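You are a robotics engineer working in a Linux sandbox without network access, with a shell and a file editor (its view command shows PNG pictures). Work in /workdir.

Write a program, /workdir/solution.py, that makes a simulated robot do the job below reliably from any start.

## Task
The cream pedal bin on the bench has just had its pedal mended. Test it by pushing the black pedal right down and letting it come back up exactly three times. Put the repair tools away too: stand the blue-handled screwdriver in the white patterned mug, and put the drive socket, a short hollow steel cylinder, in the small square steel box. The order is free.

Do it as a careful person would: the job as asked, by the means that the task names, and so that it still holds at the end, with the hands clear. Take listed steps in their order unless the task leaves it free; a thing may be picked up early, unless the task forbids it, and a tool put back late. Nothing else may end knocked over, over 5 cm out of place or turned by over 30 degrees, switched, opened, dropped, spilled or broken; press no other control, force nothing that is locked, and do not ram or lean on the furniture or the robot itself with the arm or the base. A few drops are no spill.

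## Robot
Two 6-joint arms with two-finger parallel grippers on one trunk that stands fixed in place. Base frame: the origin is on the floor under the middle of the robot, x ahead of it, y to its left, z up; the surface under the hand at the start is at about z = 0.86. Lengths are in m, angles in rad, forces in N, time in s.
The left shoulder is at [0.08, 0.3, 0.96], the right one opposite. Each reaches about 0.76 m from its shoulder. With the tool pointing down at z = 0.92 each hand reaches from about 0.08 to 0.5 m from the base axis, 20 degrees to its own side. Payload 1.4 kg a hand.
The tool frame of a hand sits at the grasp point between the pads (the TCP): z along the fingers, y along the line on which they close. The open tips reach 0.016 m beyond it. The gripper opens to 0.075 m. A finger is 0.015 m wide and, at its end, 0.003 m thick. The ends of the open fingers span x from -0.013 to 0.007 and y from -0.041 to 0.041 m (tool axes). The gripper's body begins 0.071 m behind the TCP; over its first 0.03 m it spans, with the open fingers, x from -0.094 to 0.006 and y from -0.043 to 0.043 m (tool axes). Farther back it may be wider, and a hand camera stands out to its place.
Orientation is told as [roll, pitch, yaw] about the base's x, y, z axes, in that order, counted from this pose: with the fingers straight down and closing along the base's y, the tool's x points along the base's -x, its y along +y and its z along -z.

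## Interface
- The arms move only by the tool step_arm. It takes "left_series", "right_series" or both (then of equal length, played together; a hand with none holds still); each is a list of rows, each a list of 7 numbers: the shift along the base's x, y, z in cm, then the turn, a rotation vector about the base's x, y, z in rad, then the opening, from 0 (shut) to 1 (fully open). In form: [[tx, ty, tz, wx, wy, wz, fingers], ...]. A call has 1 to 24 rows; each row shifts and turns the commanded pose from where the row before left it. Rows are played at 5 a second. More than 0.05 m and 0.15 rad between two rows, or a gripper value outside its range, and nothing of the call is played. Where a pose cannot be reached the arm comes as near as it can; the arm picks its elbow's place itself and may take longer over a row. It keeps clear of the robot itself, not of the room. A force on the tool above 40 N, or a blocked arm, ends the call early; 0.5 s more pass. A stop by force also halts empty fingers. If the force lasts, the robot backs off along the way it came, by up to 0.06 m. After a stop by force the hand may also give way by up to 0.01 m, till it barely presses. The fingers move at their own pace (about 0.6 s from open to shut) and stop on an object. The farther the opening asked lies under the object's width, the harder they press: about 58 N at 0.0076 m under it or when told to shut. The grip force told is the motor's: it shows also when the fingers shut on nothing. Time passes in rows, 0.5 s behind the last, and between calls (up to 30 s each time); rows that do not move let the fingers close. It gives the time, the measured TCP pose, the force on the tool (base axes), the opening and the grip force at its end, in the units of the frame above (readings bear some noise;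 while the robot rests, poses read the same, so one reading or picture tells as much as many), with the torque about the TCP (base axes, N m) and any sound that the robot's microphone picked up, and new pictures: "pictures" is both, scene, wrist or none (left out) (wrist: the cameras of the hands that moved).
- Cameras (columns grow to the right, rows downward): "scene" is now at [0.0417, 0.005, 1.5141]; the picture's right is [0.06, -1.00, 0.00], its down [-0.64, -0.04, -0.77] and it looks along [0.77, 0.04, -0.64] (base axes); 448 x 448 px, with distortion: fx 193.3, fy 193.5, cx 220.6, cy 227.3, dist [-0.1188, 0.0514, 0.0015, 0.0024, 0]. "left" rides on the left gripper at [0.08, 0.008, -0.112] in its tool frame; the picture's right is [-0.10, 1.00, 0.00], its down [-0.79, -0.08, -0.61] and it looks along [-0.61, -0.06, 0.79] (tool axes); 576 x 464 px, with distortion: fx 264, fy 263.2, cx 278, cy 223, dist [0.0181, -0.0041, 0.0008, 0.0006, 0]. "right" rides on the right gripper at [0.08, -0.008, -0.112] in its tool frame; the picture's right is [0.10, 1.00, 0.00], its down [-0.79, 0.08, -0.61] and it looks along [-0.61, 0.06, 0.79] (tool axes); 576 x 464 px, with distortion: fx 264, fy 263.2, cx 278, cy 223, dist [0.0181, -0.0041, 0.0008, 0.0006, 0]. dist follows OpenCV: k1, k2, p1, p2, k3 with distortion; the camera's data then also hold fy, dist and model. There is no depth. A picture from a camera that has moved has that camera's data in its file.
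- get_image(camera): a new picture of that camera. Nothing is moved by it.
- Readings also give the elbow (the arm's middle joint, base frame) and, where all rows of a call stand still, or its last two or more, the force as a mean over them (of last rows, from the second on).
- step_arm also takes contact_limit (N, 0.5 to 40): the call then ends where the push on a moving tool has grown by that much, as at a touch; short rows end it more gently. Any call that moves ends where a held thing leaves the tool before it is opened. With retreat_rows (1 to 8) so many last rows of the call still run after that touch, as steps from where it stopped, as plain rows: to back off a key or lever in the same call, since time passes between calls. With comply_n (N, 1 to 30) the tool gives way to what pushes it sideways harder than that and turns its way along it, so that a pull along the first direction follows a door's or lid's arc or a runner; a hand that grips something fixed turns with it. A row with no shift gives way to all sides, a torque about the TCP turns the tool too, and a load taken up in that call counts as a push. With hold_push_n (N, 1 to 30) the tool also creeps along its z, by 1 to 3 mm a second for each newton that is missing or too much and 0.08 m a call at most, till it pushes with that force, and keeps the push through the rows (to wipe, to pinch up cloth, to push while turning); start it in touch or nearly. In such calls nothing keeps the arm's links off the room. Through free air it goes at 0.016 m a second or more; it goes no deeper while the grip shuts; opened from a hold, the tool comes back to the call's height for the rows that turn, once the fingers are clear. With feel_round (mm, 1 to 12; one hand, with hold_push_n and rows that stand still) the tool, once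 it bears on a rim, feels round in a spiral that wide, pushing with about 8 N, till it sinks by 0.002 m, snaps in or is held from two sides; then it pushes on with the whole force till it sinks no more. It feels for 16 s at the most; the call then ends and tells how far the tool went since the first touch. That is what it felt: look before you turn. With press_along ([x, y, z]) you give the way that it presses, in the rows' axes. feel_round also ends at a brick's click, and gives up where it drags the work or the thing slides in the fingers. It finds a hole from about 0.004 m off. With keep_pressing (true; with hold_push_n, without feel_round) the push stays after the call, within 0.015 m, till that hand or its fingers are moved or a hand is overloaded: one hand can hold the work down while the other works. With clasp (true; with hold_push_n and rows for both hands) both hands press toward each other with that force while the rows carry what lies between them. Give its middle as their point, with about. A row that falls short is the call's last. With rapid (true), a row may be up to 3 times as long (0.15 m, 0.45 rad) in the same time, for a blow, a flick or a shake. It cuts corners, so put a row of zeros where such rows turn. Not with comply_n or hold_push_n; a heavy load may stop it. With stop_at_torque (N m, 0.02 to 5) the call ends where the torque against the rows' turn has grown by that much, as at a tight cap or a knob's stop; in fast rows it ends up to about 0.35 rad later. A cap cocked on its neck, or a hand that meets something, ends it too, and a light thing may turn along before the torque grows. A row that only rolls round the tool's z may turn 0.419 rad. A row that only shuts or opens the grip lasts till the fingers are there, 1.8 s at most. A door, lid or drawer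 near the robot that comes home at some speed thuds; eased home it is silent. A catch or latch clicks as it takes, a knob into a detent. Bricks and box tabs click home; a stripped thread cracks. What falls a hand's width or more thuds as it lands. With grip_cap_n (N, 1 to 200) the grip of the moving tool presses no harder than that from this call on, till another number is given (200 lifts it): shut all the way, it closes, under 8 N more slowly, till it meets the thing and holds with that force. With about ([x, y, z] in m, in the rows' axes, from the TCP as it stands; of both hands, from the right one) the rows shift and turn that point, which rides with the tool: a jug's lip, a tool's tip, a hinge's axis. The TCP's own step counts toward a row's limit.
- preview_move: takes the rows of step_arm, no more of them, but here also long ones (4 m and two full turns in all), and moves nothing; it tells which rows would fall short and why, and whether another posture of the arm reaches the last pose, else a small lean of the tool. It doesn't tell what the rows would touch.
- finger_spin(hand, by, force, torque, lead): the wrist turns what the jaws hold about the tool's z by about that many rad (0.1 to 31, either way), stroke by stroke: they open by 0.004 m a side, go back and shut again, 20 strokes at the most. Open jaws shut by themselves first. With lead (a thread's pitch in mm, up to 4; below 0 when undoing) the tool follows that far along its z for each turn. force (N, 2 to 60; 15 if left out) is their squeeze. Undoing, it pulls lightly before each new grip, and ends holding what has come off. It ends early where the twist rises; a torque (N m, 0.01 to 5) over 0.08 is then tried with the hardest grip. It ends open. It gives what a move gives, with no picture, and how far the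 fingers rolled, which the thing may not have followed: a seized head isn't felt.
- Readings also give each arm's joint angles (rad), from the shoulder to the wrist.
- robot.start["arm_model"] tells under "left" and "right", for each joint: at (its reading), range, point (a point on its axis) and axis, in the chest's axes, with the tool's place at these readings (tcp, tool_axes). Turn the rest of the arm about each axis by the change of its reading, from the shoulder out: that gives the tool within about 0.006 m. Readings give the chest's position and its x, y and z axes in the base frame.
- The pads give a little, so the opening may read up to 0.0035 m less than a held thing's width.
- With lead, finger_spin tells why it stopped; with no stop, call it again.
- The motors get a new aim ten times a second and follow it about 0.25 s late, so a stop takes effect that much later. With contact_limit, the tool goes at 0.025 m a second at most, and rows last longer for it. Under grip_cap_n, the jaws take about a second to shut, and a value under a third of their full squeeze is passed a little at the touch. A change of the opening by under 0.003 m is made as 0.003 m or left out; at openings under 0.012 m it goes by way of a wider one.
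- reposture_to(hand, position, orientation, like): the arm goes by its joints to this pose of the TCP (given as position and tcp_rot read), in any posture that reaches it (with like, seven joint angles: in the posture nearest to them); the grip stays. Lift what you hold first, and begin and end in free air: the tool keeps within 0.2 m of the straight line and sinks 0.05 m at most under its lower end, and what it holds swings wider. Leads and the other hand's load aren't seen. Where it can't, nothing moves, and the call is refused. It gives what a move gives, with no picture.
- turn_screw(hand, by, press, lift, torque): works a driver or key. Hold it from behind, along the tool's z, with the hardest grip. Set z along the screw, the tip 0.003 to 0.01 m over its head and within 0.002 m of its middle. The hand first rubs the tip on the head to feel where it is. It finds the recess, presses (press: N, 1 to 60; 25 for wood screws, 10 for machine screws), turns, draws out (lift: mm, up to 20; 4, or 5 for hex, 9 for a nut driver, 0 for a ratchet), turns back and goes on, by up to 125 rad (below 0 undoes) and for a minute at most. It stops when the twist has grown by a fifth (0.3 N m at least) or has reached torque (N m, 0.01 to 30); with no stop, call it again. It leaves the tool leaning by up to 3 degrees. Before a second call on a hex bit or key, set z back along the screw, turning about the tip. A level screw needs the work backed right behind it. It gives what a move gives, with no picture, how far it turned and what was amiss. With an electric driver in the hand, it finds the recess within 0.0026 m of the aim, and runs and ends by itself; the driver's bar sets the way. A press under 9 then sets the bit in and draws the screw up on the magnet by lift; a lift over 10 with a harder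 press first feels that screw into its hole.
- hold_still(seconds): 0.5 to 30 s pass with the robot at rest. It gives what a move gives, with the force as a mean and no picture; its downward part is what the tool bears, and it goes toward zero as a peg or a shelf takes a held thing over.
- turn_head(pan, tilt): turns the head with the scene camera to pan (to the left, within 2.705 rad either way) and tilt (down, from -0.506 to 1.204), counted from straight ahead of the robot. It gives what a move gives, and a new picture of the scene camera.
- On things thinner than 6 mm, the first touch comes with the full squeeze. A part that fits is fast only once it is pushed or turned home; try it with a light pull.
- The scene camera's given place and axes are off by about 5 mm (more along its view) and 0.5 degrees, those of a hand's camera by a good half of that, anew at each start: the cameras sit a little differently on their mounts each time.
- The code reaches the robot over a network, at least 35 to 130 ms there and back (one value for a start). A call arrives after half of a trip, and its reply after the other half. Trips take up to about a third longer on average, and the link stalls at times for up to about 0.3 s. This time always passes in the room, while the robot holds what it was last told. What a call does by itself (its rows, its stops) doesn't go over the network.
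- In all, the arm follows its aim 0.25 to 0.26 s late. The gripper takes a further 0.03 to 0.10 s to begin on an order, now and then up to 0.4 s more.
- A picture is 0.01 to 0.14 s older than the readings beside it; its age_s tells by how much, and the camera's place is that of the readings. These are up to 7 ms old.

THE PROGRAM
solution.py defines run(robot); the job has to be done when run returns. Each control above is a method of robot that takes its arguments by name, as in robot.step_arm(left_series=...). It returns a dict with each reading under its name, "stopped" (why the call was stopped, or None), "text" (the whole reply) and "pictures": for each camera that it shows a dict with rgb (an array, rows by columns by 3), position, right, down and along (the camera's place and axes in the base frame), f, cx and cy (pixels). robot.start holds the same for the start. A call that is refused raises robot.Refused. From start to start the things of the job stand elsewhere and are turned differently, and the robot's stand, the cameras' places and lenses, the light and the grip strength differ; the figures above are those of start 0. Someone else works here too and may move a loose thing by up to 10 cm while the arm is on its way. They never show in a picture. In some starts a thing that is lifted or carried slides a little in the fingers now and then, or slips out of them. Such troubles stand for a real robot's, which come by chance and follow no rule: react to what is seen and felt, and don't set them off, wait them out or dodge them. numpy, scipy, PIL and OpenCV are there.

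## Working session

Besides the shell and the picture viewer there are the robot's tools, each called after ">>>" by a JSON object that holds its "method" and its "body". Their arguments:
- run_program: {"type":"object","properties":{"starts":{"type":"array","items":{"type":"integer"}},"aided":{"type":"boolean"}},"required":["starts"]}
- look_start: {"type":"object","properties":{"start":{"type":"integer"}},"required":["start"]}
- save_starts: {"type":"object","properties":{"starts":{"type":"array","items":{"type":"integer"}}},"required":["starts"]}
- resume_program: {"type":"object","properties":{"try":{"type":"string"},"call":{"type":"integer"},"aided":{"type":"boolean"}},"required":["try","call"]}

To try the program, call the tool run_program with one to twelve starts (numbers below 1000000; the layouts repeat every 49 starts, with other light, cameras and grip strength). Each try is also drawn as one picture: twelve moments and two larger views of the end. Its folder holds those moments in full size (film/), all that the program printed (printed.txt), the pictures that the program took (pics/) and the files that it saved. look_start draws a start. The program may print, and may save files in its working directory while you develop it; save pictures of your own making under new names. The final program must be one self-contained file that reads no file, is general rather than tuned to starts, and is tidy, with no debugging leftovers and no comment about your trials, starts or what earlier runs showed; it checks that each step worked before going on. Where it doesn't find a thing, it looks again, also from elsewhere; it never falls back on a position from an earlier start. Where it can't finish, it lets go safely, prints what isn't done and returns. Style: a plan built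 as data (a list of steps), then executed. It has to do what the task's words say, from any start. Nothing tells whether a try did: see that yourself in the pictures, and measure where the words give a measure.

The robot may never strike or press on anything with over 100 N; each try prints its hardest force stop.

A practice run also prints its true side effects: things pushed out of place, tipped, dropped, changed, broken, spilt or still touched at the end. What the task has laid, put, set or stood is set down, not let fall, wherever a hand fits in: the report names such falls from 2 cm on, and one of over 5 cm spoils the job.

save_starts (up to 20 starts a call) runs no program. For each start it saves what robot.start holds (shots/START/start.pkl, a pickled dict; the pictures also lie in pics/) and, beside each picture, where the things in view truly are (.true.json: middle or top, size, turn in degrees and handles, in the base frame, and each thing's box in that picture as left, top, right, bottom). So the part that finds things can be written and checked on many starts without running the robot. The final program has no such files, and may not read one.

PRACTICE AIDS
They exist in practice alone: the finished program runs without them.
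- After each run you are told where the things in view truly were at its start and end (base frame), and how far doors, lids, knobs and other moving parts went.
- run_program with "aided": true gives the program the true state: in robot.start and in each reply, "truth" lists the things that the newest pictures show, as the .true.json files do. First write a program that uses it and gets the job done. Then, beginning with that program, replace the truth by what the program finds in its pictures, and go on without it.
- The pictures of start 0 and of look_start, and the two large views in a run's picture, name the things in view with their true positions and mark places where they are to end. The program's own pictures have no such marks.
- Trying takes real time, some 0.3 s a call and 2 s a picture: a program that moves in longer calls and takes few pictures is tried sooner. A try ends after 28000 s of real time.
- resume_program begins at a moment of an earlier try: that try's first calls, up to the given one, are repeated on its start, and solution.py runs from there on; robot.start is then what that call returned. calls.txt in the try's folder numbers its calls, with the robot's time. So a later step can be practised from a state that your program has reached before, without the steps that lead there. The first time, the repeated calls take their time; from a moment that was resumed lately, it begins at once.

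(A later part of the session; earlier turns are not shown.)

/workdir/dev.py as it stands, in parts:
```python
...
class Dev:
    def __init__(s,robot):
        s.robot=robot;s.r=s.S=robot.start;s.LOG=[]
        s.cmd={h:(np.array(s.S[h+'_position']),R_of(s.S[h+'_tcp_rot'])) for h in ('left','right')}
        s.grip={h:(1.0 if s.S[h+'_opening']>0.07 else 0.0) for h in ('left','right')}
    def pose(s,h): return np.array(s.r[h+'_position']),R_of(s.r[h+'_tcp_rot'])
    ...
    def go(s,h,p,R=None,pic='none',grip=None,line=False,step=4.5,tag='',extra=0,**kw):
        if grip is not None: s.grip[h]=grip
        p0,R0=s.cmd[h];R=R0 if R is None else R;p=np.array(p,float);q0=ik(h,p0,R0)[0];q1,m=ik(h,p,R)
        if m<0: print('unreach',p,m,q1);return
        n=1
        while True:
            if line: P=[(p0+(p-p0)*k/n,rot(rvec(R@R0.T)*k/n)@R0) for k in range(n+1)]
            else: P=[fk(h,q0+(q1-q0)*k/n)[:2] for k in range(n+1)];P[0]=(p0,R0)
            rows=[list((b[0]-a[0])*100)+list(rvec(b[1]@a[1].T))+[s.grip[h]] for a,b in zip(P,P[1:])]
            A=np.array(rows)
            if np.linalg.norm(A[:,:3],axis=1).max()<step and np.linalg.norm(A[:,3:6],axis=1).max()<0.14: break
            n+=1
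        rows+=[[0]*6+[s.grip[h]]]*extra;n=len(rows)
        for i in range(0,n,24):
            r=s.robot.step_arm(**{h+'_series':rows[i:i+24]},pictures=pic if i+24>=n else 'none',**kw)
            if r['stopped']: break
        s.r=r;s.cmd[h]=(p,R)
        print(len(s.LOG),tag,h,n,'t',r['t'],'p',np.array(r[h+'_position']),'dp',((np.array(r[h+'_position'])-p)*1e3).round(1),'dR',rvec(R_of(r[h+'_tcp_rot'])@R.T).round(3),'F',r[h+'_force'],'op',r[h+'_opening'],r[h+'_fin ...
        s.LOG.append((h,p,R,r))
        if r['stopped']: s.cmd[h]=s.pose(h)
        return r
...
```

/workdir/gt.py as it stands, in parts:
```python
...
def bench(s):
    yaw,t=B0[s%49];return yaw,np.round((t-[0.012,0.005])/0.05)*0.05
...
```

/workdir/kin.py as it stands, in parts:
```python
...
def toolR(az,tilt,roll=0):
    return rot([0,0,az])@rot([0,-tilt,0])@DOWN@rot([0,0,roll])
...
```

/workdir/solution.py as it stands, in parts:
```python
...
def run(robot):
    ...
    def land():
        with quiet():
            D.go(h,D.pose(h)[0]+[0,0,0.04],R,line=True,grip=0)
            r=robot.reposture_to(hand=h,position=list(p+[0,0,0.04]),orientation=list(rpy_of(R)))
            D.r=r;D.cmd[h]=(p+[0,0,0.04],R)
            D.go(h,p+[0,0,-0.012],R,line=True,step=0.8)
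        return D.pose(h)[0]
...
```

```bash
mkdir -p /workdir/src && cd /workdir/src && cat > core.py <<'E'
"""Put the socket and the screwdriver away, then test the bin's pedal three times.

The head camera finds the things roughly. The hand's camera then places each one
relative to the fingers, by fitting its known outline. Heights are found by touch.
PLAN, at the end of the file, lists the steps.
"""
from collections import namedtuple
from itertools import product

import cv2
import numpy as np
from scipy.spatial.transform import Rotation

# ---------------------------------------------------------------- geometry

TABLE = 0.86
X, Y, Z = np.eye(3)
FINGERS_DOWN = np.diag([-1.0, 1.0, -1.0])


class Trouble(Exception):
    """A step did not come out as expected."""


def norm(v):
    return np.linalg.norm(v, axis=-1)


def unit(v):
    return v / (norm(v)[..., None] + 1e-12)


def level(angle):
    """Horizontal unit vectors with these headings."""
    angle = np.asarray(angle, float)
    return np.stack([np.cos(angle), np.sin(angle), 0 * angle], -1)


def heading(v):
    return np.arctan2(v[..., 1], v[..., 0])


def turn(axis, angle=1.0):
    """Rotation matrices for the rotation vectors axis * angle."""
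    vectors = np.asarray(axis, float) * np.asarray(angle, float)[..., None]
    return Rotation.from_rotvec(vectors.reshape(-1, 3)).as_matrix().reshape(vectors.shape + (3,))


def turn_between(first, second):
    """The rotation vector that takes one orientation to the other."""
    return Rotation.from_matrix(second @ first.T).as_rotvec()


def leaning(azimuth, tilt, roll=0.0):
    """Tool orientation with the fingers tilted from straight down toward an azimuth."""
    return turn(Z, azimuth) @ turn(-Y, tilt) @ FINGERS_DOWN @ turn(Z, roll)


def grid(*ranges):
    """All combinations of the given values, one array for each range."""
    return [a.ravel() for a in np.meshgrid(*ranges, indexing="ij")]


def gap_to(posts, centres, radii):
    """Least distance from spheres to upright cylinders, given as (x, y, radius, top)."""
    gap = np.full(centres.shape[:-2], 1.0)
    for x, y, radius, top in posts:
        side = np.hypot(centres[..., 0] - x, centres[..., 1] - y) - radius
        above = centres[..., 2] - top
        outside = np.hypot(np.maximum(side, 0), np.maximum(above, 0))
        gap = np.minimum(gap, (outside + np.minimum(np.maximum(side, above), 0) - radii).min(-1))
    return gap


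# ---------------------------------------------------------------- the arms

SHOULDER, UPPER_ARM, WRIST, HAND, HAND_OFFSET = 0.02, 0.264, 0.074, 0.1663, 0.044
FOREARM, FOREARM_BEND = np.hypot(0.245, 0.06), np.arctan2(0.06, 0.245)
JOINT_LOW = np.array([-2.583, -1.536, 0.035, -1.536, 0.035, -2.06])
JOINT_HIGH = np.array([3.019, 2.06, 3.054, 1.536, 3.107, 2.06])
STIFFNESS = np.array([80.0, 80.0, 80.0, 10.0, 10.0, 10.0])  # N m / rad
FULL_OPENING = 0.075
FINGERTIP = np.array([0.0, 0.0, 0.015])
HAND_CAMERA = np.array([0.08, 0.0, -0.112])

# Spheres (x, y, z, radius) in the tool frame; a finger's y counts from its pad.
FINGER_SPHERES = np.array([[-0.002, 0.002, 0.008, 0.008], [-0.006, 0.006, -0.02, 0.013],
                           [-0.018, 0.012, -0.052, 0.02]])
BODY_SPHERES = np.array([[x, y, -0.09, 0.025] for x, y in product((-0.016, -0.044, -0.072), (-0.022, 0.022))]
                        + [[-0.044, 0, -0.125, 0.036], [-0.044, 0, -0.166, 0.04],
                           [0.035, 0, -0.12, 0.016], [*HAND_CAMERA, 0.02]])
NO_LOAD = np.zeros((0, 4))


class Arm:
    """Kinematics of one arm, and its moves. `aim` mirrors the commanded pose."""

    def __init__(self, body, name):
        self.body, self.name = body, name
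        self.side = 1.0 if name == "left" else -1.0
        self.base = np.array([0.06, 0.3 * self.side, 0.96])
        self.aim = self.pose
        self.grip = min(self.opening / FULL_OPENING, 1.0)
        self.load = NO_LOAD
        self.in_step = True

    @property
    def pose(self):
        state = self.body.state
        turned = Rotation.from_euler("xyz", state[self.name + "_tcp_rot"]).as_matrix()
        return np.array(state[self.name + "_position"]), turned @ FINGERS_DOWN

    @property
    def opening(self):
        return self.body.state[self.name + "_opening"]

    def azimuth(self, point):
        return heading(point - self.base)

    def forward(self, q):
        """Tool position and orientation, and the places of elbow and wrist."""
        q = np.asarray(q, float)
        out = level(-self.side * q[..., 0])
        across = np.cross(Z, out)

        def along(angle):
            return np.sin(angle)[..., None] * out + np.cos(angle)[..., None] * Z

        pitch = q[..., 1] + q[..., 2] + q[..., 3]
        elbow = self.base + SHOULDER * out + UPPER_ARM * along(q[..., 1])
        wrist = elbow + FOREARM * along(q[..., 1] + q[..., 2] - FOREARM_BEND)
        yaw, roll = self.side * (q[..., 4:5] - np.pi / 2), -self.side * q[..., 5:6]
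        z = np.cos(yaw) * along(pitch) + np.sin(yaw) * across
        y = np.cos(yaw) * across - np.sin(yaw) * along(pitch)
        x = along(pitch + np.pi / 2)
        x, y = np.cos(roll) * x + np.sin(roll) * y, np.cos(roll) * y - np.sin(roll) * x
        position = wrist + WRIST * along(pitch) + HAND * z + HAND_OFFSET * x
        return position, np.stack([x, y, z], -1), elbow, wrist

    def inverse(self, position, orientation):
        """Joint angles, and how far they stay from their limits (below 0: out of reach)."""
        x, z = orientation[..., 0], orientation[..., 2]
        centre = position - HAND * z - HAND_OFFSET * x - self.base
        out = level(heading(centre))
        across = np.cross(Z, out)
        yaw = np.arcsin(np.clip((z * across).sum(-1), -1, 1))
        pitch = (np.arctan2((z * out).sum(-1), z[..., 2]) + np.pi / 2) % (2 * np.pi) - np.pi / 2
        sin, cos = np.sin(pitch), np.cos(pitch)
        far, high = (centre * out).sum(-1) - SHOULDER - WRIST * sin, centre[..., 2] - WRIST * cos
        fold = (far ** 2 + high ** 2 - UPPER_ARM ** 2 - FOREARM ** 2) / (2 * UPPER_ARM * FOREARM)
        bend = np.arccos(np.clip(fold, -1, 1))
        lift = np.arctan2(far, high) - np.arctan2(FOREARM * np.sin(bend), UPPER_ARM + FOREARM * np.cos(bend))
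        ahead = sin[..., None] * out + cos[..., None] * Z
        x0 = cos[..., None] * out - sin[..., None] * Z
        y0 = np.cos(yaw)[..., None] * across - np.sin(yaw)[..., None] * ahead
        roll = np.arctan2((x * y0).sum(-1), (x * x0).sum(-1))
        q = np.stack([-self.side * heading(centre), lift, bend + FOREARM_BEND, pitch - lift - bend - FOREARM_BEND,
                      np.pi / 2 + self.side * yaw, -self.side * roll], -1)
        room = np.minimum(q - JOINT_LOW, JOINT_HIGH - q).min(-1)
        return q, np.minimum(room, np.where(fold < 1, bend / 2, 1 - fold))

    def torques(self, q, force):
        """Joint torques that make the fingertips push with this force."""
        nudged = np.asarray(q)[..., None, :] + 1e-4 * np.vstack([np.zeros(6), np.eye(6)])
        position, orientation, _, _ = self.forward(nudged)
        tips = position + orientation @ FINGERTIP
        return ((tips[..., 1:, :] - tips[..., :1, :]) @ force) / 1e-4

    def clearance(self, q, posts, opening=None, load=None, at_work=False):
        """Least gap to the bench and the posts. At work, fingers and load may touch the bench."""
        position, orientation, elbow, wrist = self.forward(q)
        finger = FINGER_SPHERES + [0, (self.grip * FULL_OPENING if opening is None else opening) / 2, 0, 0]
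        spheres = np.vstack([BODY_SPHERES, finger, finger * [1, -1, 1, 1], self.load if load is None else load])
        hand = position[..., None, :] + spheres[:, :3] @ np.swapaxes(orientation, -1, -2)
        centres = np.concatenate([np.stack([elbow, (elbow + wrist) / 2, wrist], -2), hand], -2)
        radii = np.r_[0.05, 0.04, 0.04, spheres[:, 3]]
        height = (centres[..., 2] - TABLE - radii)[..., :3 + len(BODY_SPHERES) if at_work else None]
        return np.minimum(gap_to(posts, centres, radii), height.min(-1))

    def rows(self, poses):
        """step_arm rows that lead from the commanded pose through the given ones."""
        poses = [self.aim] + list(poses)
        return [[*map(float, (b[0] - a[0]) * 100), *map(float, turn_between(a[1], b[1])), float(self.grip)]
                for a, b in zip(poses, poses[1:])]

    def play(self, poses):
        self.body.play({self: poses})

    def straight(self, position, orientation=None, step=0.03):
        """Poses along a straight line from the commanded pose."""
        start, turned = self.aim
        swing = np.zeros(3) if orientation is None else turn_between(turned, orientation)
        count = int(max(norm(position - start) / step, norm(swing) / 0.12)) + 1
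        return [(start + (position - start) * k, turn(swing, k) @ turned) for k in np.arange(1, count + 1) / count]

    def swing(self, corners, step=0.045):
        """Poses along straight joint moves from the commanded pose through the corners."""
        corners = [self.inverse(*self.aim)[0], *corners]
        fine = np.vstack([np.linspace(a, b, 80) for a, b in zip(corners, corners[1:])])
        position, orientation, _, _ = self.forward(fine)
        turned = Rotation.from_matrix(orientation[1:] @ np.swapaxes(orientation[:-1], 1, 2)).magnitude()
        effort = np.r_[0, np.cumsum(np.maximum(norm(np.diff(position, axis=0)) / step, turned / (3 * step)))]
        marks = np.linspace(0, effort[-1], int(effort[-1]) + 2)[1:]
        q = np.stack([np.interp(marks, effort, angles) for angles in fine.T], -1)
        return list(zip(*self.forward(q)[:2]))

    def route(self, goal, posts):
        """Corners of a short joint path that keeps clear, and low while something is held."""
        start = self.inverse(*self.aim)[0]
        random = np.random.default_rng(0)
        spread = random.random((400, 1, 1)) * [0.3, 0.6, 0.6, 0.6, 0.2, 0.3]
        vias = start + (goal - start) * np.array([[0.2], [0.8]]) + spread * random.normal(size=(400, 2, 6))
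        corners = np.concatenate([np.tile(start, (400, 1, 1)), vias.clip(JOINT_LOW + 0.05, JOINT_HIGH - 0.05),
                                  np.tile(goal, (400, 1, 1))], 1)
        corners[0, 1:3] = start + (goal - start) * np.array([[0.2], [0.8]])
        paths = np.concatenate([np.linspace(corners[:, k], corners[:, k + 1], n, axis=1)
                                for k, n in enumerate((6, 14, 6))], 1)
        gaps = self.clearance(paths, posts)
        position, orientation, _, _ = self.forward(paths)
        travelled = norm(np.diff(position, axis=1)).cumsum(1)
        ends = np.minimum(gaps[:, :1] + 0.3 * travelled, gaps[:, -1:] + 0.3 * (travelled[:, -1:] - travelled))
        squeeze = np.maximum(np.minimum(ends, 0.04) - gaps[:, 1:], 0).max(1)
        astray = (norm(self.inverse(position, orientation)[0] - paths) > 0.01).any(1) | (position[..., 0] < 0).any(1)
        cost = norm(np.diff(paths, axis=1)).sum(1) + 2 * travelled[:, -1] + 150 * squeeze + 100 * astray
        cost += 10 * position[..., 2].mean(1) * bool(len(self.load))
        best = cost.argmin()
        if gaps[best].min() < min(gaps[0, 0], gaps[0, -1], 0.015) - 0.008:
            raise Trouble(f"the {self.name} arm finds no clear way")
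        return corners[best, 1:]

    def travel(self, position, orientation, posts):
        """Go through free air to a pose, and come to rest there."""
        goal, room = self.inverse(position, orientation)
        if room < 0:
            raise Trouble(f"the {self.name} arm cannot reach there")
        self.get_in_step()
        poses = self.swing(self.route(goal, posts), 0.035 if len(self.load) else 0.045)
        self.play(poses + poses[-1:])

    def move(self, position, orientation=None, step=0.03):
        self.play(self.straight(position, orientation, step))

    def settle(self, position, tolerance=0.003):
        """The joints are soft: shift the command until the reading is at the position."""
        for _ in range(3):
            error = position - self.pose[0]
            if norm(error) < tolerance:
                return
            self.move(self.aim[0] + error * min(1.0, 0.015 / norm(error)))

    def set_grip(self, opening):
        self.grip = opening / FULL_OPENING
        self.play([self.aim] * 2)

    def get_in_step(self):
        """After a stop the commanded pose is known only roughly; in free air, set it anew."""
        if not self.in_step:
            position, orientation = self.pose
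            angles = Rotation.from_matrix(orientation @ FINGERS_DOWN).as_euler("xyz")
            self.body.call("reposture_to", hand=self.name, position=position.tolist(), orientation=angles.tolist())
            self.aim, self.in_step = (position, orientation), True


class Body:
    """The link to the robot, with its latest readings."""

    def __init__(self, robot):
        self.robot, self.state, self.sounds = robot, dict(robot.start), ""
        self.arms = [Arm(self, "left"), Arm(self, "right")]

    def call(self, control, **arguments):
        try:
            reply = getattr(self.robot, control)(**arguments)
        except self.robot.Refused as refusal:
            raise Trouble(f"{control} was refused: {refusal}") from None
        self.state.update(reply)
        self.sounds += str(reply.get("heard") or "")
        return reply

    def play(self, moves):
        """Lead each of the given arms through its list of poses, all at once."""
        for first in range(0, max(map(len, moves.values())), 24):
            count = min(24, max(map(len, moves.values())) - first)
            parts = {arm: (poses + poses[-1:] * (first + count))[first:first + count] for arm, poses in moves.items()}
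            reply = self.call("step_arm", **{arm.name + "_series": arm.rows(poses) for arm, poses in parts.items()})
            for arm, poses in parts.items():
                arm.aim = arm.pose if reply["stopped"] else poses[-1]
                arm.in_step &= not reply["stopped"]
            if reply["stopped"]:
                raise Trouble(reply["stopped"])
E
cat > /tmp/t.py <<'E'
import sys;sys.path[:0]=['/workdir','/workdir/src']
import core,kin,pickle,numpy as np,time
class R: start=pickle.load(open('/workdir/shots/0/start.pkl','rb'))
b=core.Body(R)
rng=np.random.default_rng(0)
for a in b.arms:
    q=np.array([0,.5,1.6,0,1.57,0])+rng.normal(size=(5,6))*.4
    p,Rr,e,w=a.forward(q)
    for i in range(5):
        p2,R2,J=kin.fk(a.name,q[i]);print(abs(p2-p[i]).max(),abs(R2-Rr[i]).max(),abs(a.inverse(p[i],Rr[i])[0]-q[i]).max(),abs(J[2]-w[i]).max())
    print(a.torques(q[0],np.array([0,0,-10.])),kin.jac(a.name,q[0],np.array([0,0,.015]))[:3].T@[0,0,-10])
    t=time.time();c=a.route(q[0],[(0.75,0,.14,1.23)]);print(time.time()-t,c,len(a.swing(c)))
print(abs(core.leaning(.3,.4,.5)-kin.toolR(.3,.4,.5)).max())
import re
S,L=pickle.load(open('/workdir/runs/012_start34/log.pkl','rb'))
print([ (r.get('heard')) for h,p,R_,r in L]); print(L[-1][3].keys())
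E
python /tmp/t.py
```

```text
0.0 1.1102230246251565e-16 9.783840404509192e-16 0.0
0.0 3.0531133177191805e-16 1.1102230246251565e-15 0.0
0.0 5.551115123125783e-17 2.220446049250313e-16 0.0
0.0 1.1102230246251565e-16 8.881784197001252e-16 0.0
1.1102230246251565e-16 3.191891195797325e-16 5.551115123125783e-16 0.0
[ 0.          4.84509022  3.70342264  1.48069367  0.31385708 -0.11032934] [ 0.          4.84512938  3.70356891  1.48078628  0.3139124  -0.11031576]
0.05735445022583008 [[-0.09044837  0.40563096  1.53287795  0.87648093  1.49772825  0.0217618 ]
 [ 0.03408276  0.44553978  1.80469742  0.14980642  1.34728286  0.06700197]
 [ 0.05029209  0.44715805  1.85616906  0.04196005  1.35573225  0.14463802]] 7
0.0 1.1102230246251565e-16 4.440892098500626e-16 0.0
0.0 2.7755575615628914e-16 9.992007221626409e-16 0.0
0.0 1.1102230246251565e-16 4.440892098500626e-16 0.0
0.0 1.1102230246251565e-16 2.220446049250313e-16 0.0
0.0 1.1102230246251565e-16 4.440892098500626e-16 0.0
[ 0.          5.42815031  4.36039652  1.86328601 -0.05182131 -0.03068911] [ 0.          5.42813856  4.36049341  1.86336687 -0.05177539 -0.03067277]
0.046976566314697266 [[-0.0606162   0.37510677  1.66950401  0.85300484  1.57697675  0.03722737]
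 [-0.3453856   0.37134637  1.53994898  0.43974795  1.61396509  0.09007551]
 [-0.40384727  0.41632977  1.53631     0.21633823  1.65586365  0.14214908]] 9
0.0
[None, None, None, None, None, None, None, None, None, None, 'click', None]
dict_keys(['stopped', 'text', 't', 'left_position', 'left_tcp_rot', 'left_force', 'left_ft_torque', 'left_opening', 'left_finger_force', 'left_joint angles', 'left_elbow', 'right_position', 'right_tcp_rot', 'right_force', 'right_ft_torque', 'right_opening', 'right_finger_force', 'right_joint angles', 'right_elbow', "right joints allow a turn about the tool's z of", 'chest position', 'chest axes', 'head pan, tilt', 'truth', 'pictures'])
```

```bash
cd /workdir/src && cat > plan.py <<'E'
from core import *  # dev

# ---------------------------------------------------------------- choosing poses

# position: the socket's middle, the screwdriver's grip point, the middle of the pedal's top, the foot
# of mug and box. axis: the socket's own, toward the screwdriver's tip, from the bin to its pedal.
Thing = namedtuple("Thing", "position axis")
Choice = namedtuple("Choice", "cost arm position orientation")

HOME_OF = {"socket": "box", "screwdriver": "mug"}
TIP_REACH, BUTT_REACH = 0.133, 0.037  # from the screwdriver's grip point
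MUG_HEIGHT, MUG_FLOOR, BOX_FLOOR = 0.105, 0.006, 0.003
BIN_SETBACK, PEDAL_TRAVEL = 0.15, 0.026
HOVER, WORK_OPENING = 0.09, 0.06
LAG_AT_REST = 0.18  # rad; a joint that lags by 0.2 counts as blocked


def standing(thing):
    return abs(thing.axis[2]) > 0.7


def spheres_of(name, thing):
    """Spheres that cover a tool."""
    stations = {"socket": [(0, 0.018)],
                "screwdriver": [(-0.025, 0.015), (0, 0.015), (0.03, 0.014), (0.06, 0.01), (0.095, 0.005),
                                (TIP_REACH - 0.004, 0.004)]}[name]
    return np.array([[*(thing.position + along * thing.axis), radius] for along, radius in stations])


def posts_of(things, without=()):
    """The things on the bench as upright cylinders."""
    posts = []
    for name, thing in things.items():
        x, y, z = thing.position
        if name == "pedal":
            posts.append((*(thing.position - BIN_SETBACK * thing.axis)[:2], 0.125, TABLE + 0.39))
        if name in without:
            continue
        if name == "pedal":
            posts += [(*(thing.position + k * np.cross(Z, thing.axis))[:2], 0.027, z) for k in (-0.023, 0, 0.023)]
        elif name == "mug":
            posts.append((x, y, 0.08, TABLE + MUG_HEIGHT))
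        elif name == "box":
            posts.append((x, y, 0.047, TABLE + 0.025))
        else:
            posts += [(x, y, radius, z + radius) for x, y, z, radius in spheres_of(name, thing)]
    return posts


def in_hand(thing, position, orientation):
    """A thing as seen from a tool pose."""
    return Thing((thing.position - position) @ orientation, thing.axis @ orientation)


def way_out(orientation):
    """The direction in which a hand backs away from the bench: up and along its fingers."""
    return unit(Z - orientation[..., 2])


def reach_cost(arm, waypoints, orientations, posts, opening=WORK_OPENING, load=NO_LOAD):
    """How cramped the arm is at the worst waypoint, for each orientation; inf where it will not do."""
    q, room = arm.inverse(np.stack(np.broadcast_arrays(*waypoints)), orientations)
    room, gap = room.min(0), np.full(len(orientations), -1.0)
    reached = room > 0.03
    gap[reached] = arm.clearance(q[:, reached], posts, opening, load, at_work=True).min(0)
    return np.where(gap > 0, 5 * np.maximum(0.3 - room, 0) + 60 * np.maximum(0.035 - gap, 0), np.inf)


def cheapest(arm, costs, positions, orientations):
    best = np.argmin(costs)
    return Choice(costs[best], arm, np.broadcast_to(positions, (len(costs), 3))[best], orientations[best])


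def grasp_orientations(headings, pitches, banks):
    """Tool x toward the heading, banked about that line, pitched about the closing line."""
    return turn(Z, headings + np.pi) @ turn(X, banks) @ turn(-Y, pitches) @ FINGERS_DOWN


def grasp_point(thing):
    return thing.position + Z * (0.005 if standing(thing) else 0.006)


def grasp_cost(arm, points, orientations, posts):
    waypoints = [points, points + HOVER * way_out(orientations), points + 0.05 * Z]
    bank = np.abs(orientations[:, 2, 1])
    return reach_cost(arm, waypoints, orientations, posts) + 6 * bank ** 2 + 1 + orientations[:, 2, 2]


def into_box(arm, hold, orientation, things):
    """The tool pose that sets the socket, held at this orientation, on the floor of the box."""
    box = things["box"]
    spins, tilts = grid(np.arange(0, 2 * np.pi, 0.15), [0, -0.15, 0.15, -0.3, 0.3])
    orientations = turn(Z, spins) @ orientation @ turn(Y, tilts)
    positions = box.position + (BOX_FLOOR + 0.015) * Z - orientations @ hold.position
    costs = reach_cost(arm, [positions, positions + HOVER * way_out(orientations), positions + 0.05 * Z],
                       orientations, posts_of(things, ("socket", "box")), 0.04)
    diagonal = np.cos(4 * (heading(orientations[..., 1]) - heading(box.axis)))
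    return cheapest(arm, costs + 6 * np.abs(tilts) + 0.1 * diagonal, positions, orientations)


def into_mug(arm, hold, _, things):
    """The tool pose that stands the screwdriver on its tip in the mug."""
    mug = things["mug"]
    out = level(arm.azimuth(mug.position))
    spins, leans, shifts = grid(np.arange(0, 2 * np.pi, 0.1), np.linspace(-0.3, 0.3, 7), [0.004, 0.014])
    upright = Rotation.align_vectors([-Z], [hold.axis])[0].as_matrix()
    orientations = turn(np.cross(Z, out), leans) @ turn(Z, spins) @ upright
    down = orientations @ hold.axis
    tips = mug.position + (MUG_FLOOR + 0.05) * Z - shifts[:, None] * out + 0.05 * down
    positions = tips - orientations @ (hold.position + TIP_REACH * hold.axis)
    waypoints = [positions, positions - 0.06 * down, positions - 0.125 * down, positions - 0.06 * orientations[..., 2]]
    posts = posts_of(things, ("screwdriver", "mug")) + [(*mug.position[:2], 0.07, TABLE + MUG_HEIGHT - 0.02)]
    costs = reach_cost(arm, waypoints, orientations, posts)
    return cheapest(arm, costs + 12 * leans ** 2 + 60 * shifts, positions, orientations)


INTO = {"socket": into_box, "screwdriver": into_mug}


def choose_grasp(arms, name, things):
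    """The best grasp from which the tool can go home; failing that, the best grasp. Tells which it is."""
    thing, posts = things[name], posts_of(things, (name,))
    point, direct, relayed = grasp_point(thing), [], []
    if standing(thing):
        groups = [(np.arange(0, 2 * np.pi, 0.15), pitch, 0.0) for pitch in np.arange(0.0, 1.0, 0.08)]
    else:
        groups = [(heading(thing.axis) + flip, pitch, np.linspace(-0.6, 0.6, 13))
                  for flip, pitch in product((0, np.pi), np.arange(-0.45, 0.95, 0.15))]
    for arm, group in product(arms, groups):
        orientations = grasp_orientations(*grid(*group))
        grasp = cheapest(arm, grasp_cost(arm, point, orientations, posts), point, orientations)
        if np.isfinite(grasp.cost):
            home = INTO[name](arm, in_hand(thing, point, grasp.orientation), grasp.orientation, things)
            direct.append(grasp._replace(cost=grasp.cost + home.cost))
            relayed.append(grasp._replace(cost=grasp.cost + 6))
    if not direct:
        raise Trouble(f"no hand can grasp the {name}")
    direct, relayed = (min(choices, key=lambda choice: choice.cost) for choices in (direct, relayed))
    return (direct, True) if direct.cost < relayed.cost else (relayed, False)


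def choose_relay(arms, arm, name, hold, orientation, things):
    """Where to set a tool down so that it can be taken again the right way round, nearer its home."""
    thing, home, front = things[name], things[HOME_OF[name]], things["pedal"].axis
    taker = min(arms, key=lambda other: norm(home.position - other.base))
    sideways = home.position - thing.position
    sideways = (sideways - (sideways @ front) * front) * [1, 1, 0]
    shares, backs, spins = grid(np.linspace(0, 0.8, 7), [0, 0.04], np.arange(0, 2 * np.pi, 0.2))
    spots = thing.position + shares[:, None] * sideways - backs[:, None] * front
    orientations = turn(Z, spins) @ orientation
    positions, posts = spots - orientations @ hold.position, posts_of(things, (name,))
    costs = reach_cost(arm, [positions, positions + HOVER * way_out(orientations), positions + 0.05 * Z],
                       orientations, posts, load=spheres_of(name, hold))
    if name == "socket":
        options = [grasp_orientations(taker.azimuth(spots) + np.pi, pitch, 0.0) for pitch in (0.2, 0.5, 0.8)]
    else:
        options = [grasp_orientations(heading(orientations @ hold.axis), 0.0, bank) for bank in (0, -0.3, 0.3)]
    costs += 2 * np.min([grasp_cost(taker, spots + 0.006 * Z, option, posts) for option in options], 0)
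    return cheapest(arm, costs + 3 * norm(spots - thing.position), positions, orientations)


def choose_press(arms, things):
    """The tool pose on the pedal that lets a soft arm push hardest while keeping clear of the bin."""
    pedal, choices = things["pedal"], []
    for arm in arms:
        azimuth = arm.azimuth(pedal.position)
        swerves, tilts, rolls = grid(np.linspace(-0.4, 0.4, 5), np.arange(0.3, 1.3, 0.07), np.linspace(-1.6, 1.6, 9))
        orientations = leaning(azimuth + swerves, tilts, rolls)
        positions = pedal.position + 0.004 * Z - orientations @ FINGERTIP
        waypoints = [positions, positions + HOVER * way_out(orientations), positions - (PEDAL_TRAVEL + 0.005) * Z]
        costs = reach_cost(arm, waypoints, orientations, posts_of(things, ("pedal",)), 0.0)
        lags = np.abs(arm.torques(arm.inverse(positions, orientations)[0], -Z) / STIFFNESS)
        costs += 400 * lags[:, :3].max(1) + 100 * lags[:, 3:].max(1) + 0.1 * np.abs(rolls)
        choices.append(cheapest(arm, costs, positions, orientations))
    return min(choices, key=lambda choice: choice.cost)


def choose_view(arm, point, posts, distance, steepness, near=None):
    """A pose from which the hand's camera has a clear sight of a point, looking down at about that slope."""
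    swerves, tilts, rolls, sides, farther = grid(np.linspace(-0.9, 0.9, 7), np.arange(0.1, 1.3, 0.15),
                                                 np.linspace(-1.2, 1.2, 5), [-0.4, 0, 0.4], [1.0, 1.3, 1.7])
    orientations = leaning(arm.azimuth(point) + swerves, tilts, rolls)
    sights = (orientations @ unit(np.stack([0 * sides - 0.38, sides, 0 * sides + 1], -1))[..., None])[..., 0]
    positions = point - (distance * farther)[:, None] * sights - orientations @ HAND_CAMERA
    q, room = arm.inverse(positions, orientations)
    gap = arm.clearance(q, posts)
    costs = 4 * np.abs(np.arcsin(-sights[:, 2]) - steepness) + 2 * farther + 0.3 * np.abs(q[:, 5])
    costs += 0.5 * np.abs(q[:, 4] - np.pi / 2) + 60 * np.maximum(0.05 - gap, 0) + 2 * (sides == 0) * bool(len(arm.load))
    if near is not None:
        costs += 8 * norm(positions - near.position) + norm(q - arm.inverse(near.position, near.orientation)[0])
    return cheapest(arm, np.where((room > 0.1) & (gap > 0.025), costs, np.inf), positions, orientations)
E
cat > /workdir/tl.py <<'E'
"""true layouts as Things"""
import sys;sys.path[:0]=['/workdir','/workdir/src']
from plan import *
import json,pickle,glob,os
def from_truth(L):
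    T={}
    for t in L:
        n=t['name']
        if n=='site mug': continue
        if 'centre' not in t: continue
        c=np.array(t['centre']);d=level(np.radians(t.get('yaw',0)))
        if n=='pedal':
            ax=np.array(t['axis']);T['pedal']=Thing(np.r_[c[:2],0.904],unit(np.array([ax[1],-ax[0],0])))
        elif 'screwdriver' in n and 'goal' not in n: T['screwdriver']=Thing(c-d*(TIP_REACH-0.085),d)
        elif 'socket' in n and 'goal' not in n: T['socket']=Thing(c,Z if t['tilt']<30 or t['tilt']>150 else d)
        elif 'back box' in n: T['box']=Thing(np.r_[c[:2],TABLE],d)
        elif 'patterned mug' in n: T['mug']=Thing(np.r_[(c-0.0193*d)[:2],TABLE],Z)
    return T
def layout(s):
    L=[]
    for c in ['scene','left','right']: L+=json.load(open(f'/workdir/shots/{s%49}/pics/000_{c}.true.json'))['things']
    for f in glob.glob(f'/workdir/extra/{s%49}.json'): L+=json.load(open(f))
    return from_truth(L)
E
cat > /tmp/t.py <<'E'
import sys;sys.path[:0]=['/workdir','/workdir/src']
from tl import *
import time
np.set_printoptions(precision=2,suppress=True,linewidth=200)
def desc(c):
    R=c.orientation;q,m=c.arm.inverse(c.position,R)
    return f"{c.arm.name[0]} c{c.cost:.1f} t{np.arccos(-R[2,2]):.2f} b{R[2,1]:.1f} r{q[5]:.1f} y{q[4]-1.57:.1f}"
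for s in range(49):
    class R: start=pickle.load(open(f'/workdir/shots/{s}/start.pkl','rb'))
    b=Body(R);T=layout(s);o=f'{s:2d} ';t0=time.time()
    for name in ['socket','screwdriver']:
        if HOME_OF[name] not in T: o+='| ?';continue
        try: g,direct=choose_grasp(b.arms,name,T)
        except Trouble as e: o+='|'+str(e);continue
        hold=in_hand(T[name],g.position,g.orientation)
        o+='| '+desc(g)
        if not direct:
            r=choose_relay(b.arms,g.arm,name,hold,g.orientation,T);o+=' RELAY '+desc(r)
            T[name]=Thing(r.position+r.orientation@hold.position,r.orientation@hold.axis)
            g,direct=choose_grasp(b.arms,name,T);hold=in_hand(T[name],g.position,g.orientation);o+=f' {direct} '+desc(g)
        d=INTO[name](g.arm,hold,g.orientation,T);o+=' > '+desc(d)
        del T[name]
    o+='| '+desc(choose_press(b.arms,T))
    print(o,round(time.time()-t0,1))
E
python /tmp/t.py
```

```text
 0 | r c-0.0 t0.32 b0.0 r0.9 y0.3 > r c-0.1 t0.32 b0.0 r0.5 y0.2| l c6.1 t0.30 b0.0 r0.7 y0.2 RELAY l c2.3 t0.30 b0.0 r1.3 y0.3 True l c0.5 t0.18 b0.1 r-1.7 y0.1 > l c0.4 t1.52 b0.0 r-0.0 y-0.0| l c5.2 t0.79 b0.5 r-0.4 y0.4 0.4
 1 | r c0.1 t0.64 b0.0 r1.0 y0.6 > r c-0.1 t0.64 b0.0 r0.4 y0.3| l c0.7 t0.20 b-0.2 r0.9 y-0.1 > l c0.4 t1.57 b0.0 r-0.0 y-0.0| r c5.3 t0.86 b-0.5 r-0.4 y0.4 0.2
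 2 | r c2.9 t0.72 b0.0 r0.7 y0.5 > r c2.5 t0.87 b0.0 r0.0 y0.1| l c2.1 t0.33 b-0.3 r1.3 y-0.2 > l c0.2 t1.42 b0.0 r0.0 y0.1| l c5.5 t0.93 b0.6 r-0.5 y0.4 0.2
 3 | r c0.4 t0.40 b0.0 r-1.0 y-0.3 > r c-0.1 t0.40 b0.0 r0.9 y0.3| l c1.4 t0.30 b0.3 r-0.6 y0.3 > l c0.4 t1.57 b-0.0 r0.0 y-0.0| l c4.9 t0.72 b0.5 r-0.4 y0.3 0.2
 4 | r c-0.0 t0.40 b0.0 r0.2 y0.1 > r c-0.1 t0.40 b0.0 r-0.7 y-0.3| l c6.0 t0.30 b0.0 r-0.6 y-0.2 RELAY l c1.7 t0.30 b0.0 r1.2 y0.3 True l c0.4 t0.30 b0.0 r-1.7 y0.3 > l c0.4 t1.37 b0.0 r-0.0 y-0.0| r c4.9 t0.72 b-0.5 r-0.4 y0.3 0.4
 5 | r c2.8 t0.72 b0.0 r0.9 y0.6 > r c2.4 t0.87 b0.0 r0.1 y0.1| l c1.6 t0.45 b0.0 r-0.4 y-0.2 > l c1.5 t1.21 b-0.2 r1.8 y-1.2| r c5.0 t0.79 b-0.3 r-0.0 y0.4 0.2
 6 | r c-0.0 t0.40 b0.0 r-0.6 y-0.2 > r c-0.1 t0.40 b0.0 r0.6 y0.2| l c8.6 t0.77 b-0.2 r0.6 y0.3 RELAY l cinf t0.77 b-0.2 r0.6 y0.3 False l c8.6 t0.77 b-0.2 r0.6 y0.3 > l cinf t2.61 b-0.1 r-0.3 y0.2| r c4.8 t0.65 b-0.6 r-0.7 y0.3 0.2
 7 | r c0.1 t0.64 b0.0 r0.7 y0.5 > r c-0.1 t0.64 b0.0 r-0.2 y-0.1|no hand can grasp the screwdriver| r c5.6 t0.93 b-0.8 r-1.2 y0.5 0.1
 8 | r c0.1 t0.56 b0.0 r0.0 y0.0 > r c-0.1 t0.56 b0.0 r0.5 y0.3| r c6.1 t0.45 b0.0 r0.3 y0.1 RELAY r c1.6 t0.45 b0.0 r-0.2 y-0.1 True l c0.9 t0.33 b0.3 r-1.6 y0.1 > l c0.4 t1.52 b-0.0 r0.0 y0.2| r c5.1 t0.79 b-0.3 r-0.0 y0.4 0.3
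 9 | r c-0.0 t0.32 b0.0 r0.8 y0.2 > r c-0.1 t0.32 b0.0 r0.2 y0.1| l c0.7 t0.20 b0.2 r-1.0 y0.1 > l c0.4 t1.57 b0.0 r-0.0 y0.0| r c5.0 t0.72 b-0.6 r-0.8 y0.4 0.3
10 | r c0.7 t0.56 b0.0 r0.2 y0.1 > r c-0.1 t0.56 b0.0 r-0.6 y-0.4| l c1.2 t0.33 b0.3 r-1.5 y0.2 > l c0.2 t1.42 b0.0 r-0.0 y-0.1| r c5.2 t0.79 b-0.7 r-0.8 y0.4 0.3
11 | r c-0.0 t0.32 b0.0 r0.0 y0.0 > r c-0.1 t0.32 b0.0 r-0.3 y-0.1| l c3.7 t0.60 b0.0 r0.2 y0.1 > l c3.5 t1.13 b-0.3 r2.0 y-1.0| l c5.2 t0.79 b0.5 r-0.4 y0.4 0.3
12 | r c0.9 t0.72 b0.0 r-0.0 y0.0 > r c-0.1 t0.72 b0.0 r0.3 y0.2| l c2.8 t0.30 b0.0 r0.2 y0.1 > l c2.5 t1.67 b-0.0 r0.0 y-0.0| l c4.8 t0.65 b0.6 r-0.7 y0.3 0.1
13 | r c0.2 t0.48 b0.0 r-0.6 y-0.3 > r c-0.1 t0.48 b0.0 r0.0 y0.0|no hand can grasp the screwdriver| l c4.9 t0.72 b0.5 r-0.4 y0.3 0.1
14 | r c-0.0 t0.32 b0.0 r0.0 y0.0 > r c-0.1 t0.32 b0.0 r-0.1 y-0.0| l c0.8 t0.33 b0.3 r-1.3 y0.2 > l c0.2 t1.42 b0.0 r0.1 y0.4| r c4.8 t0.65 b-0.6 r-0.7 y0.3 0.2
15 | r c0.1 t0.64 b0.0 r0.7 y0.5 > r c-0.1 t0.64 b0.0 r0.6 y0.4| l c1.4 t0.45 b0.0 r0.7 y0.3 > l c1.3 t1.21 b-0.2 r1.8 y-1.2| r c5.3 t0.86 b-0.5 r-0.4 y0.4 0.2
16 | r c1.3 t0.64 b0.0 r-1.2 y-0.6 > r c-0.1 t0.64 b0.0 r-0.7 y-0.4| l c3.9 t0.52 b0.5 r-0.6 y0.3 > l c1.3 t1.62 b-0.0 r0.0 y-0.0| r c5.4 t0.86 b-0.5 r-0.4 y0.4 0.1
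17 | r c0.4 t0.72 b0.0 r-0.0 y-0.0 > r c-0.1 t0.72 b0.0 r-0.0 y-0.0| l c2.8 t0.36 b0.2 r-0.2 y0.1 > l c2.2 t1.77 b0.0 r-0.0 y0.0| l c5.1 t0.79 b0.3 r-0.0 y0.4 0.1
18 | r c-0.0 t0.40 b0.0 r1.1 y0.4 > r c-0.1 t0.40 b0.0 r0.6 y0.2| l c6.1 t0.45 b0.0 r0.2 y0.1 RELAY l cinf t0.45 b0.0 r0.2 y0.1 False l c6.1 t0.45 b0.0 r0.2 y0.1 > l cinf t2.32 b-0.0 r-0.1 y0.1| l c5.6 t0.93 b0.7 r-0.8 y0.4 0.2
19 |no hand can grasp the socket| l c3.3 t0.52 b0.5 r-0.8 y0.3 > l c1.3 t1.62 b0.0 r-0.0 y0.1| r c6.9 t1.14 b0.8 r1.2 y-0.1 0.1
20 | r c0.0 t0.48 b0.0 r0.7 y0.3 > r c-0.1 t0.48 b0.0 r0.6 y0.3| l c0.7 t0.20 b0.2 r-1.0 y0.1 > l c0.4 t1.57 b-0.0 r0.0 y-0.0| l c5.2 t0.79 b0.5 r-0.4 y0.4 0.2
21 | r c-0.0 t0.40 b0.0 r-0.2 y-0.1 > r c-0.1 t0.40 b0.0 r0.6 y0.2| l c1.0 t0.30 b0.0 r-1.8 y0.3 > l c0.5 t1.37 b-0.0 r0.0 y0.0| l c5.1 t0.79 b0.5 r-0.4 y0.4 0.2
22 | r c-0.0 t0.32 b0.0 r0.4 y0.1 > r c-0.1 t0.32 b0.0 r0.1 y0.0| l c0.5 t0.25 b0.2 r-1.3 y0.2 > l c0.2 t1.42 b0.0 r-0.0 y-0.1| l c4.4 t0.51 b0.5 r-0.7 y0.3 0.3
23 | r c-0.1 t0.24 b0.0 r0.6 y0.1 > r c-0.1 t0.24 b0.0 r-0.5 y-0.1| l c0.7 t0.20 b0.2 r-1.1 y0.1 > l c0.4 t1.57 b0.0 r-0.0 y0.1| r c4.8 t0.65 b-0.6 r-0.7 y0.3 0.3
24 | r c0.1 t0.64 b0.0 r1.0 y0.5 > r c-0.1 t0.64 b0.0 r0.5 y0.4| l c0.5 t0.25 b-0.2 r1.3 y-0.2 > l c0.2 t1.42 b0.0 r0.0 y0.1| l c5.3 t0.86 b0.5 r-0.4 y0.4 0.2
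25 | r c2.2 t0.64 b0.0 r0.2 y0.2 > r c2.0 t0.79 b0.0 r-0.0 y-0.0| l c0.6 t0.45 b0.0 r1.8 y-0.4 > l c0.2 t1.12 b0.0 r-0.0 y-0.1| r c5.6 t0.93 b-0.7 r-0.8 y0.4 0.1
26 | ?| l c0.8 t0.10 b0.1 r-0.2 y0.1 > l c0.4 t1.57 b0.0 r-0.0 y-0.0| l c3.8 t0.51 b0.5 r-0.7 y0.3 0.1
27 | r c-0.0 t0.32 b0.0 r0.5 y0.2 > r c-0.1 t0.32 b0.0 r0.5 y0.2| ?| r c4.1 t0.44 b-0.4 r-1.1 y0.2 0.1
28 | r c1.3 t0.64 b0.0 r-0.3 y-0.2 > r c-0.1 t0.64 b0.0 r1.1 y0.6| l c8.0 t0.77 b0.2 r0.3 y0.5 RELAY l cinf t0.77 b0.2 r0.3 y0.5 False l c8.0 t0.77 b0.2 r0.3 y0.5 > l cinf t2.62 b-0.0 r-0.1 y0.1| r c5.3 t0.86 b-0.5 r-0.4 y0.4 0.1
29 | r c0.1 t0.64 b0.0 r0.7 y0.5 > r c-0.1 t0.64 b0.0 r-0.3 y-0.2| l c0.4 t0.30 b0.0 r1.7 y-0.3 > l c0.4 t1.37 b-0.0 r0.0 y0.0| l c5.8 t1.07 b0.8 r-0.9 y0.5 0.1
30 | r c-0.0 t0.32 b0.0 r0.8 y0.2 > r c-0.1 t0.32 b0.0 r0.0 y0.0| l c1.0 t0.30 b-0.3 r0.7 y-0.2 > l c0.4 t1.57 b0.0 r-0.0 y-0.0| l c4.7 t0.58 b0.5 r-1.1 y0.3 0.1
31 | r c0.6 t0.48 b0.0 r0.1 y0.1 > r c-0.1 t0.48 b0.0 r-0.2 y-0.1| l c0.8 t0.60 b0.0 r-0.2 y-0.1 > l c0.7 t1.02 b0.1 r-1.8 y1.0| r c5.1 t0.79 b-0.3 r-0.0 y0.4 0.1
32 | r c-0.0 t0.32 b0.0 r0.5 y0.2 > r c-0.1 t0.32 b0.0 r-0.4 y-0.1|no hand can grasp the screwdriver| l c5.2 t0.79 b0.7 r-0.8 y0.4 0.1
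33 | r c0.1 t0.64 b0.0 r-0.1 y-0.1 > r c-0.1 t0.64 b0.0 r-0.6 y-0.4| ?| r c4.3 t0.44 b-0.4 r-1.1 y0.2 0.1
34 | r c-0.0 t0.32 b0.0 r0.7 y0.2 > r c-0.1 t0.32 b0.0 r0.8 y0.2| l c0.6 t0.32 b-0.1 r1.8 y-0.3 > l c0.2 t1.27 b0.0 r-0.0 y-0.0| r c4.4 t0.51 b-0.5 r-0.7 y0.3 0.2
35 | r c0.6 t0.72 b0.0 r0.8 y0.6 > r c0.2 t0.72 b0.0 r0.1 y0.1| l c0.8 t0.25 b0.2 r-1.8 y0.1 > l c0.4 t1.52 b-0.0 r0.0 y0.0| r c5.7 t0.93 b-0.8 r-1.2 y0.5 0.1
36 | r c0.1 t0.56 b0.0 r0.5 y0.3 > r c-0.1 t0.56 b0.0 r-0.5 y-0.3| l c0.5 t0.25 b-0.2 r1.3 y-0.2 > l c0.2 t1.42 b0.0 r0.0 y0.3| r c5.6 t0.93 b-0.7 r-0.8 y0.4 0.1
37 | r c0.1 t0.64 b0.0 r0.9 y0.5 > r c-0.1 t0.64 b0.0 r-0.4 y-0.3| l c0.6 t0.25 b-0.2 r1.4 y-0.2 > l c0.4 t1.52 b-0.0 r0.0 y0.1| r c5.5 t0.93 b-0.6 r-0.5 y0.4 0.1
38 | r c-0.1 t0.24 b0.0 r0.8 y0.2 > r c-0.1 t0.24 b0.0 r0.3 y0.1| l c0.3 t0.18 b-0.1 r1.5 y-0.2 > l c0.2 t1.42 b0.0 r0.0 y0.1| r c5.1 t0.79 b-0.5 r-0.4 y0.4 0.2
39 | r c0.1 t0.64 b0.0 r0.2 y0.1 > r c-0.1 t0.64 b0.0 r0.8 y0.5| l c0.5 t0.25 b0.2 r-1.7 y0.1 > l c0.2 t1.42 b0.0 r0.0 y0.1| l c5.6 t0.93 b0.7 r-0.8 y0.4 0.1
40 | r c0.1 t0.64 b0.0 r0.3 y0.2 > r c-0.1 t0.64 b0.0 r-0.2 y-0.2| l c0.9 t0.20 b0.2 r-0.9 y0.1 > l c0.4 t1.57 b0.0 r-0.0 y0.0| r c5.6 t0.93 b-0.7 r-0.8 y0.4 0.1
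41 | r c1.1 t0.72 b0.0 r-1.3 y-0.7 > r c0.7 t0.72 b0.0 r-0.0 y-0.0| l c3.0 t0.52 b0.5 r-0.7 y0.3 > l c1.3 t1.62 b0.0 r-0.0 y0.0| r c6.4 t1.14 b-0.8 r-1.1 y0.3 0.1
42 | r c-0.0 t0.32 b0.0 r-0.0 y-0.0 > r c-0.1 t0.32 b0.0 r-0.4 y-0.1| l c0.4 t0.18 b0.1 r-1.6 y0.2 > l c0.2 t1.42 b-0.0 r0.0 y0.1| r c5.0 t0.72 b-0.6 r-0.8 y0.4 0.1
43 | r c2.1 t0.80 b0.0 r0.0 y0.0 > r c0.6 t0.80 b0.0 r0.3 y0.3| l c0.5 t0.25 b0.2 r-1.7 y0.1 > l c0.3 t1.42 b0.0 r0.0 y0.0| r c6.4 t1.14 b-0.8 r-1.1 y0.3 0.1
44 | r c-0.1 t0.24 b0.0 r-0.3 y-0.1 > r c-0.1 t0.24 b0.0 r0.7 y0.2| r c0.3 t0.18 b0.1 r1.7 y-0.1 > r c0.2 t1.42 b0.0 r0.3 y1.0| r c3.8 t0.44 b-0.4 r-1.0 y0.2 0.2
45 | r c0.0 t0.48 b0.0 r0.7 y0.3 > r c-0.1 t0.48 b0.0 r-0.5 y-0.2| l c0.3 t0.18 b0.1 r-1.6 y0.2 > l c0.2 t1.42 b0.0 r0.0 y0.0| l c5.2 t0.79 b0.0 r0.3 y0.3 0.1
46 | r c1.5 t0.72 b0.0 r0.5 y0.4 > r c-0.1 t0.72 b0.0 r1.0 y0.6| l c1.9 t0.49 b0.2 r-1.5 y-0.4 > l c0.7 t1.16 b-0.1 r1.7 y-1.2| l c4.4 t0.51 b0.5 r-0.7 y0.3 0.1
47 | r c0.1 t0.64 b0.0 r0.3 y0.2 > r c-0.1 t0.64 b0.0 r1.1 y0.6| l c0.5 t0.25 b-0.2 r1.5 y-0.2 > l c0.2 t1.42 b0.0 r-0.0 y-0.1| l c4.8 t0.65 b0.6 r-0.7 y0.3 0.1
48 | r c-0.0 t0.40 b0.0 r1.0 y0.3 > r c-0.1 t0.40 b0.0 r0.5 y0.2| r c3.8 t0.66 b-0.6 r-1.7 y0.2 > r c1.7 t1.56 b0.1 r0.1 y0.3| r c4.6 t0.58 b-0.5 r-0.7 y0.3 0.1
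```

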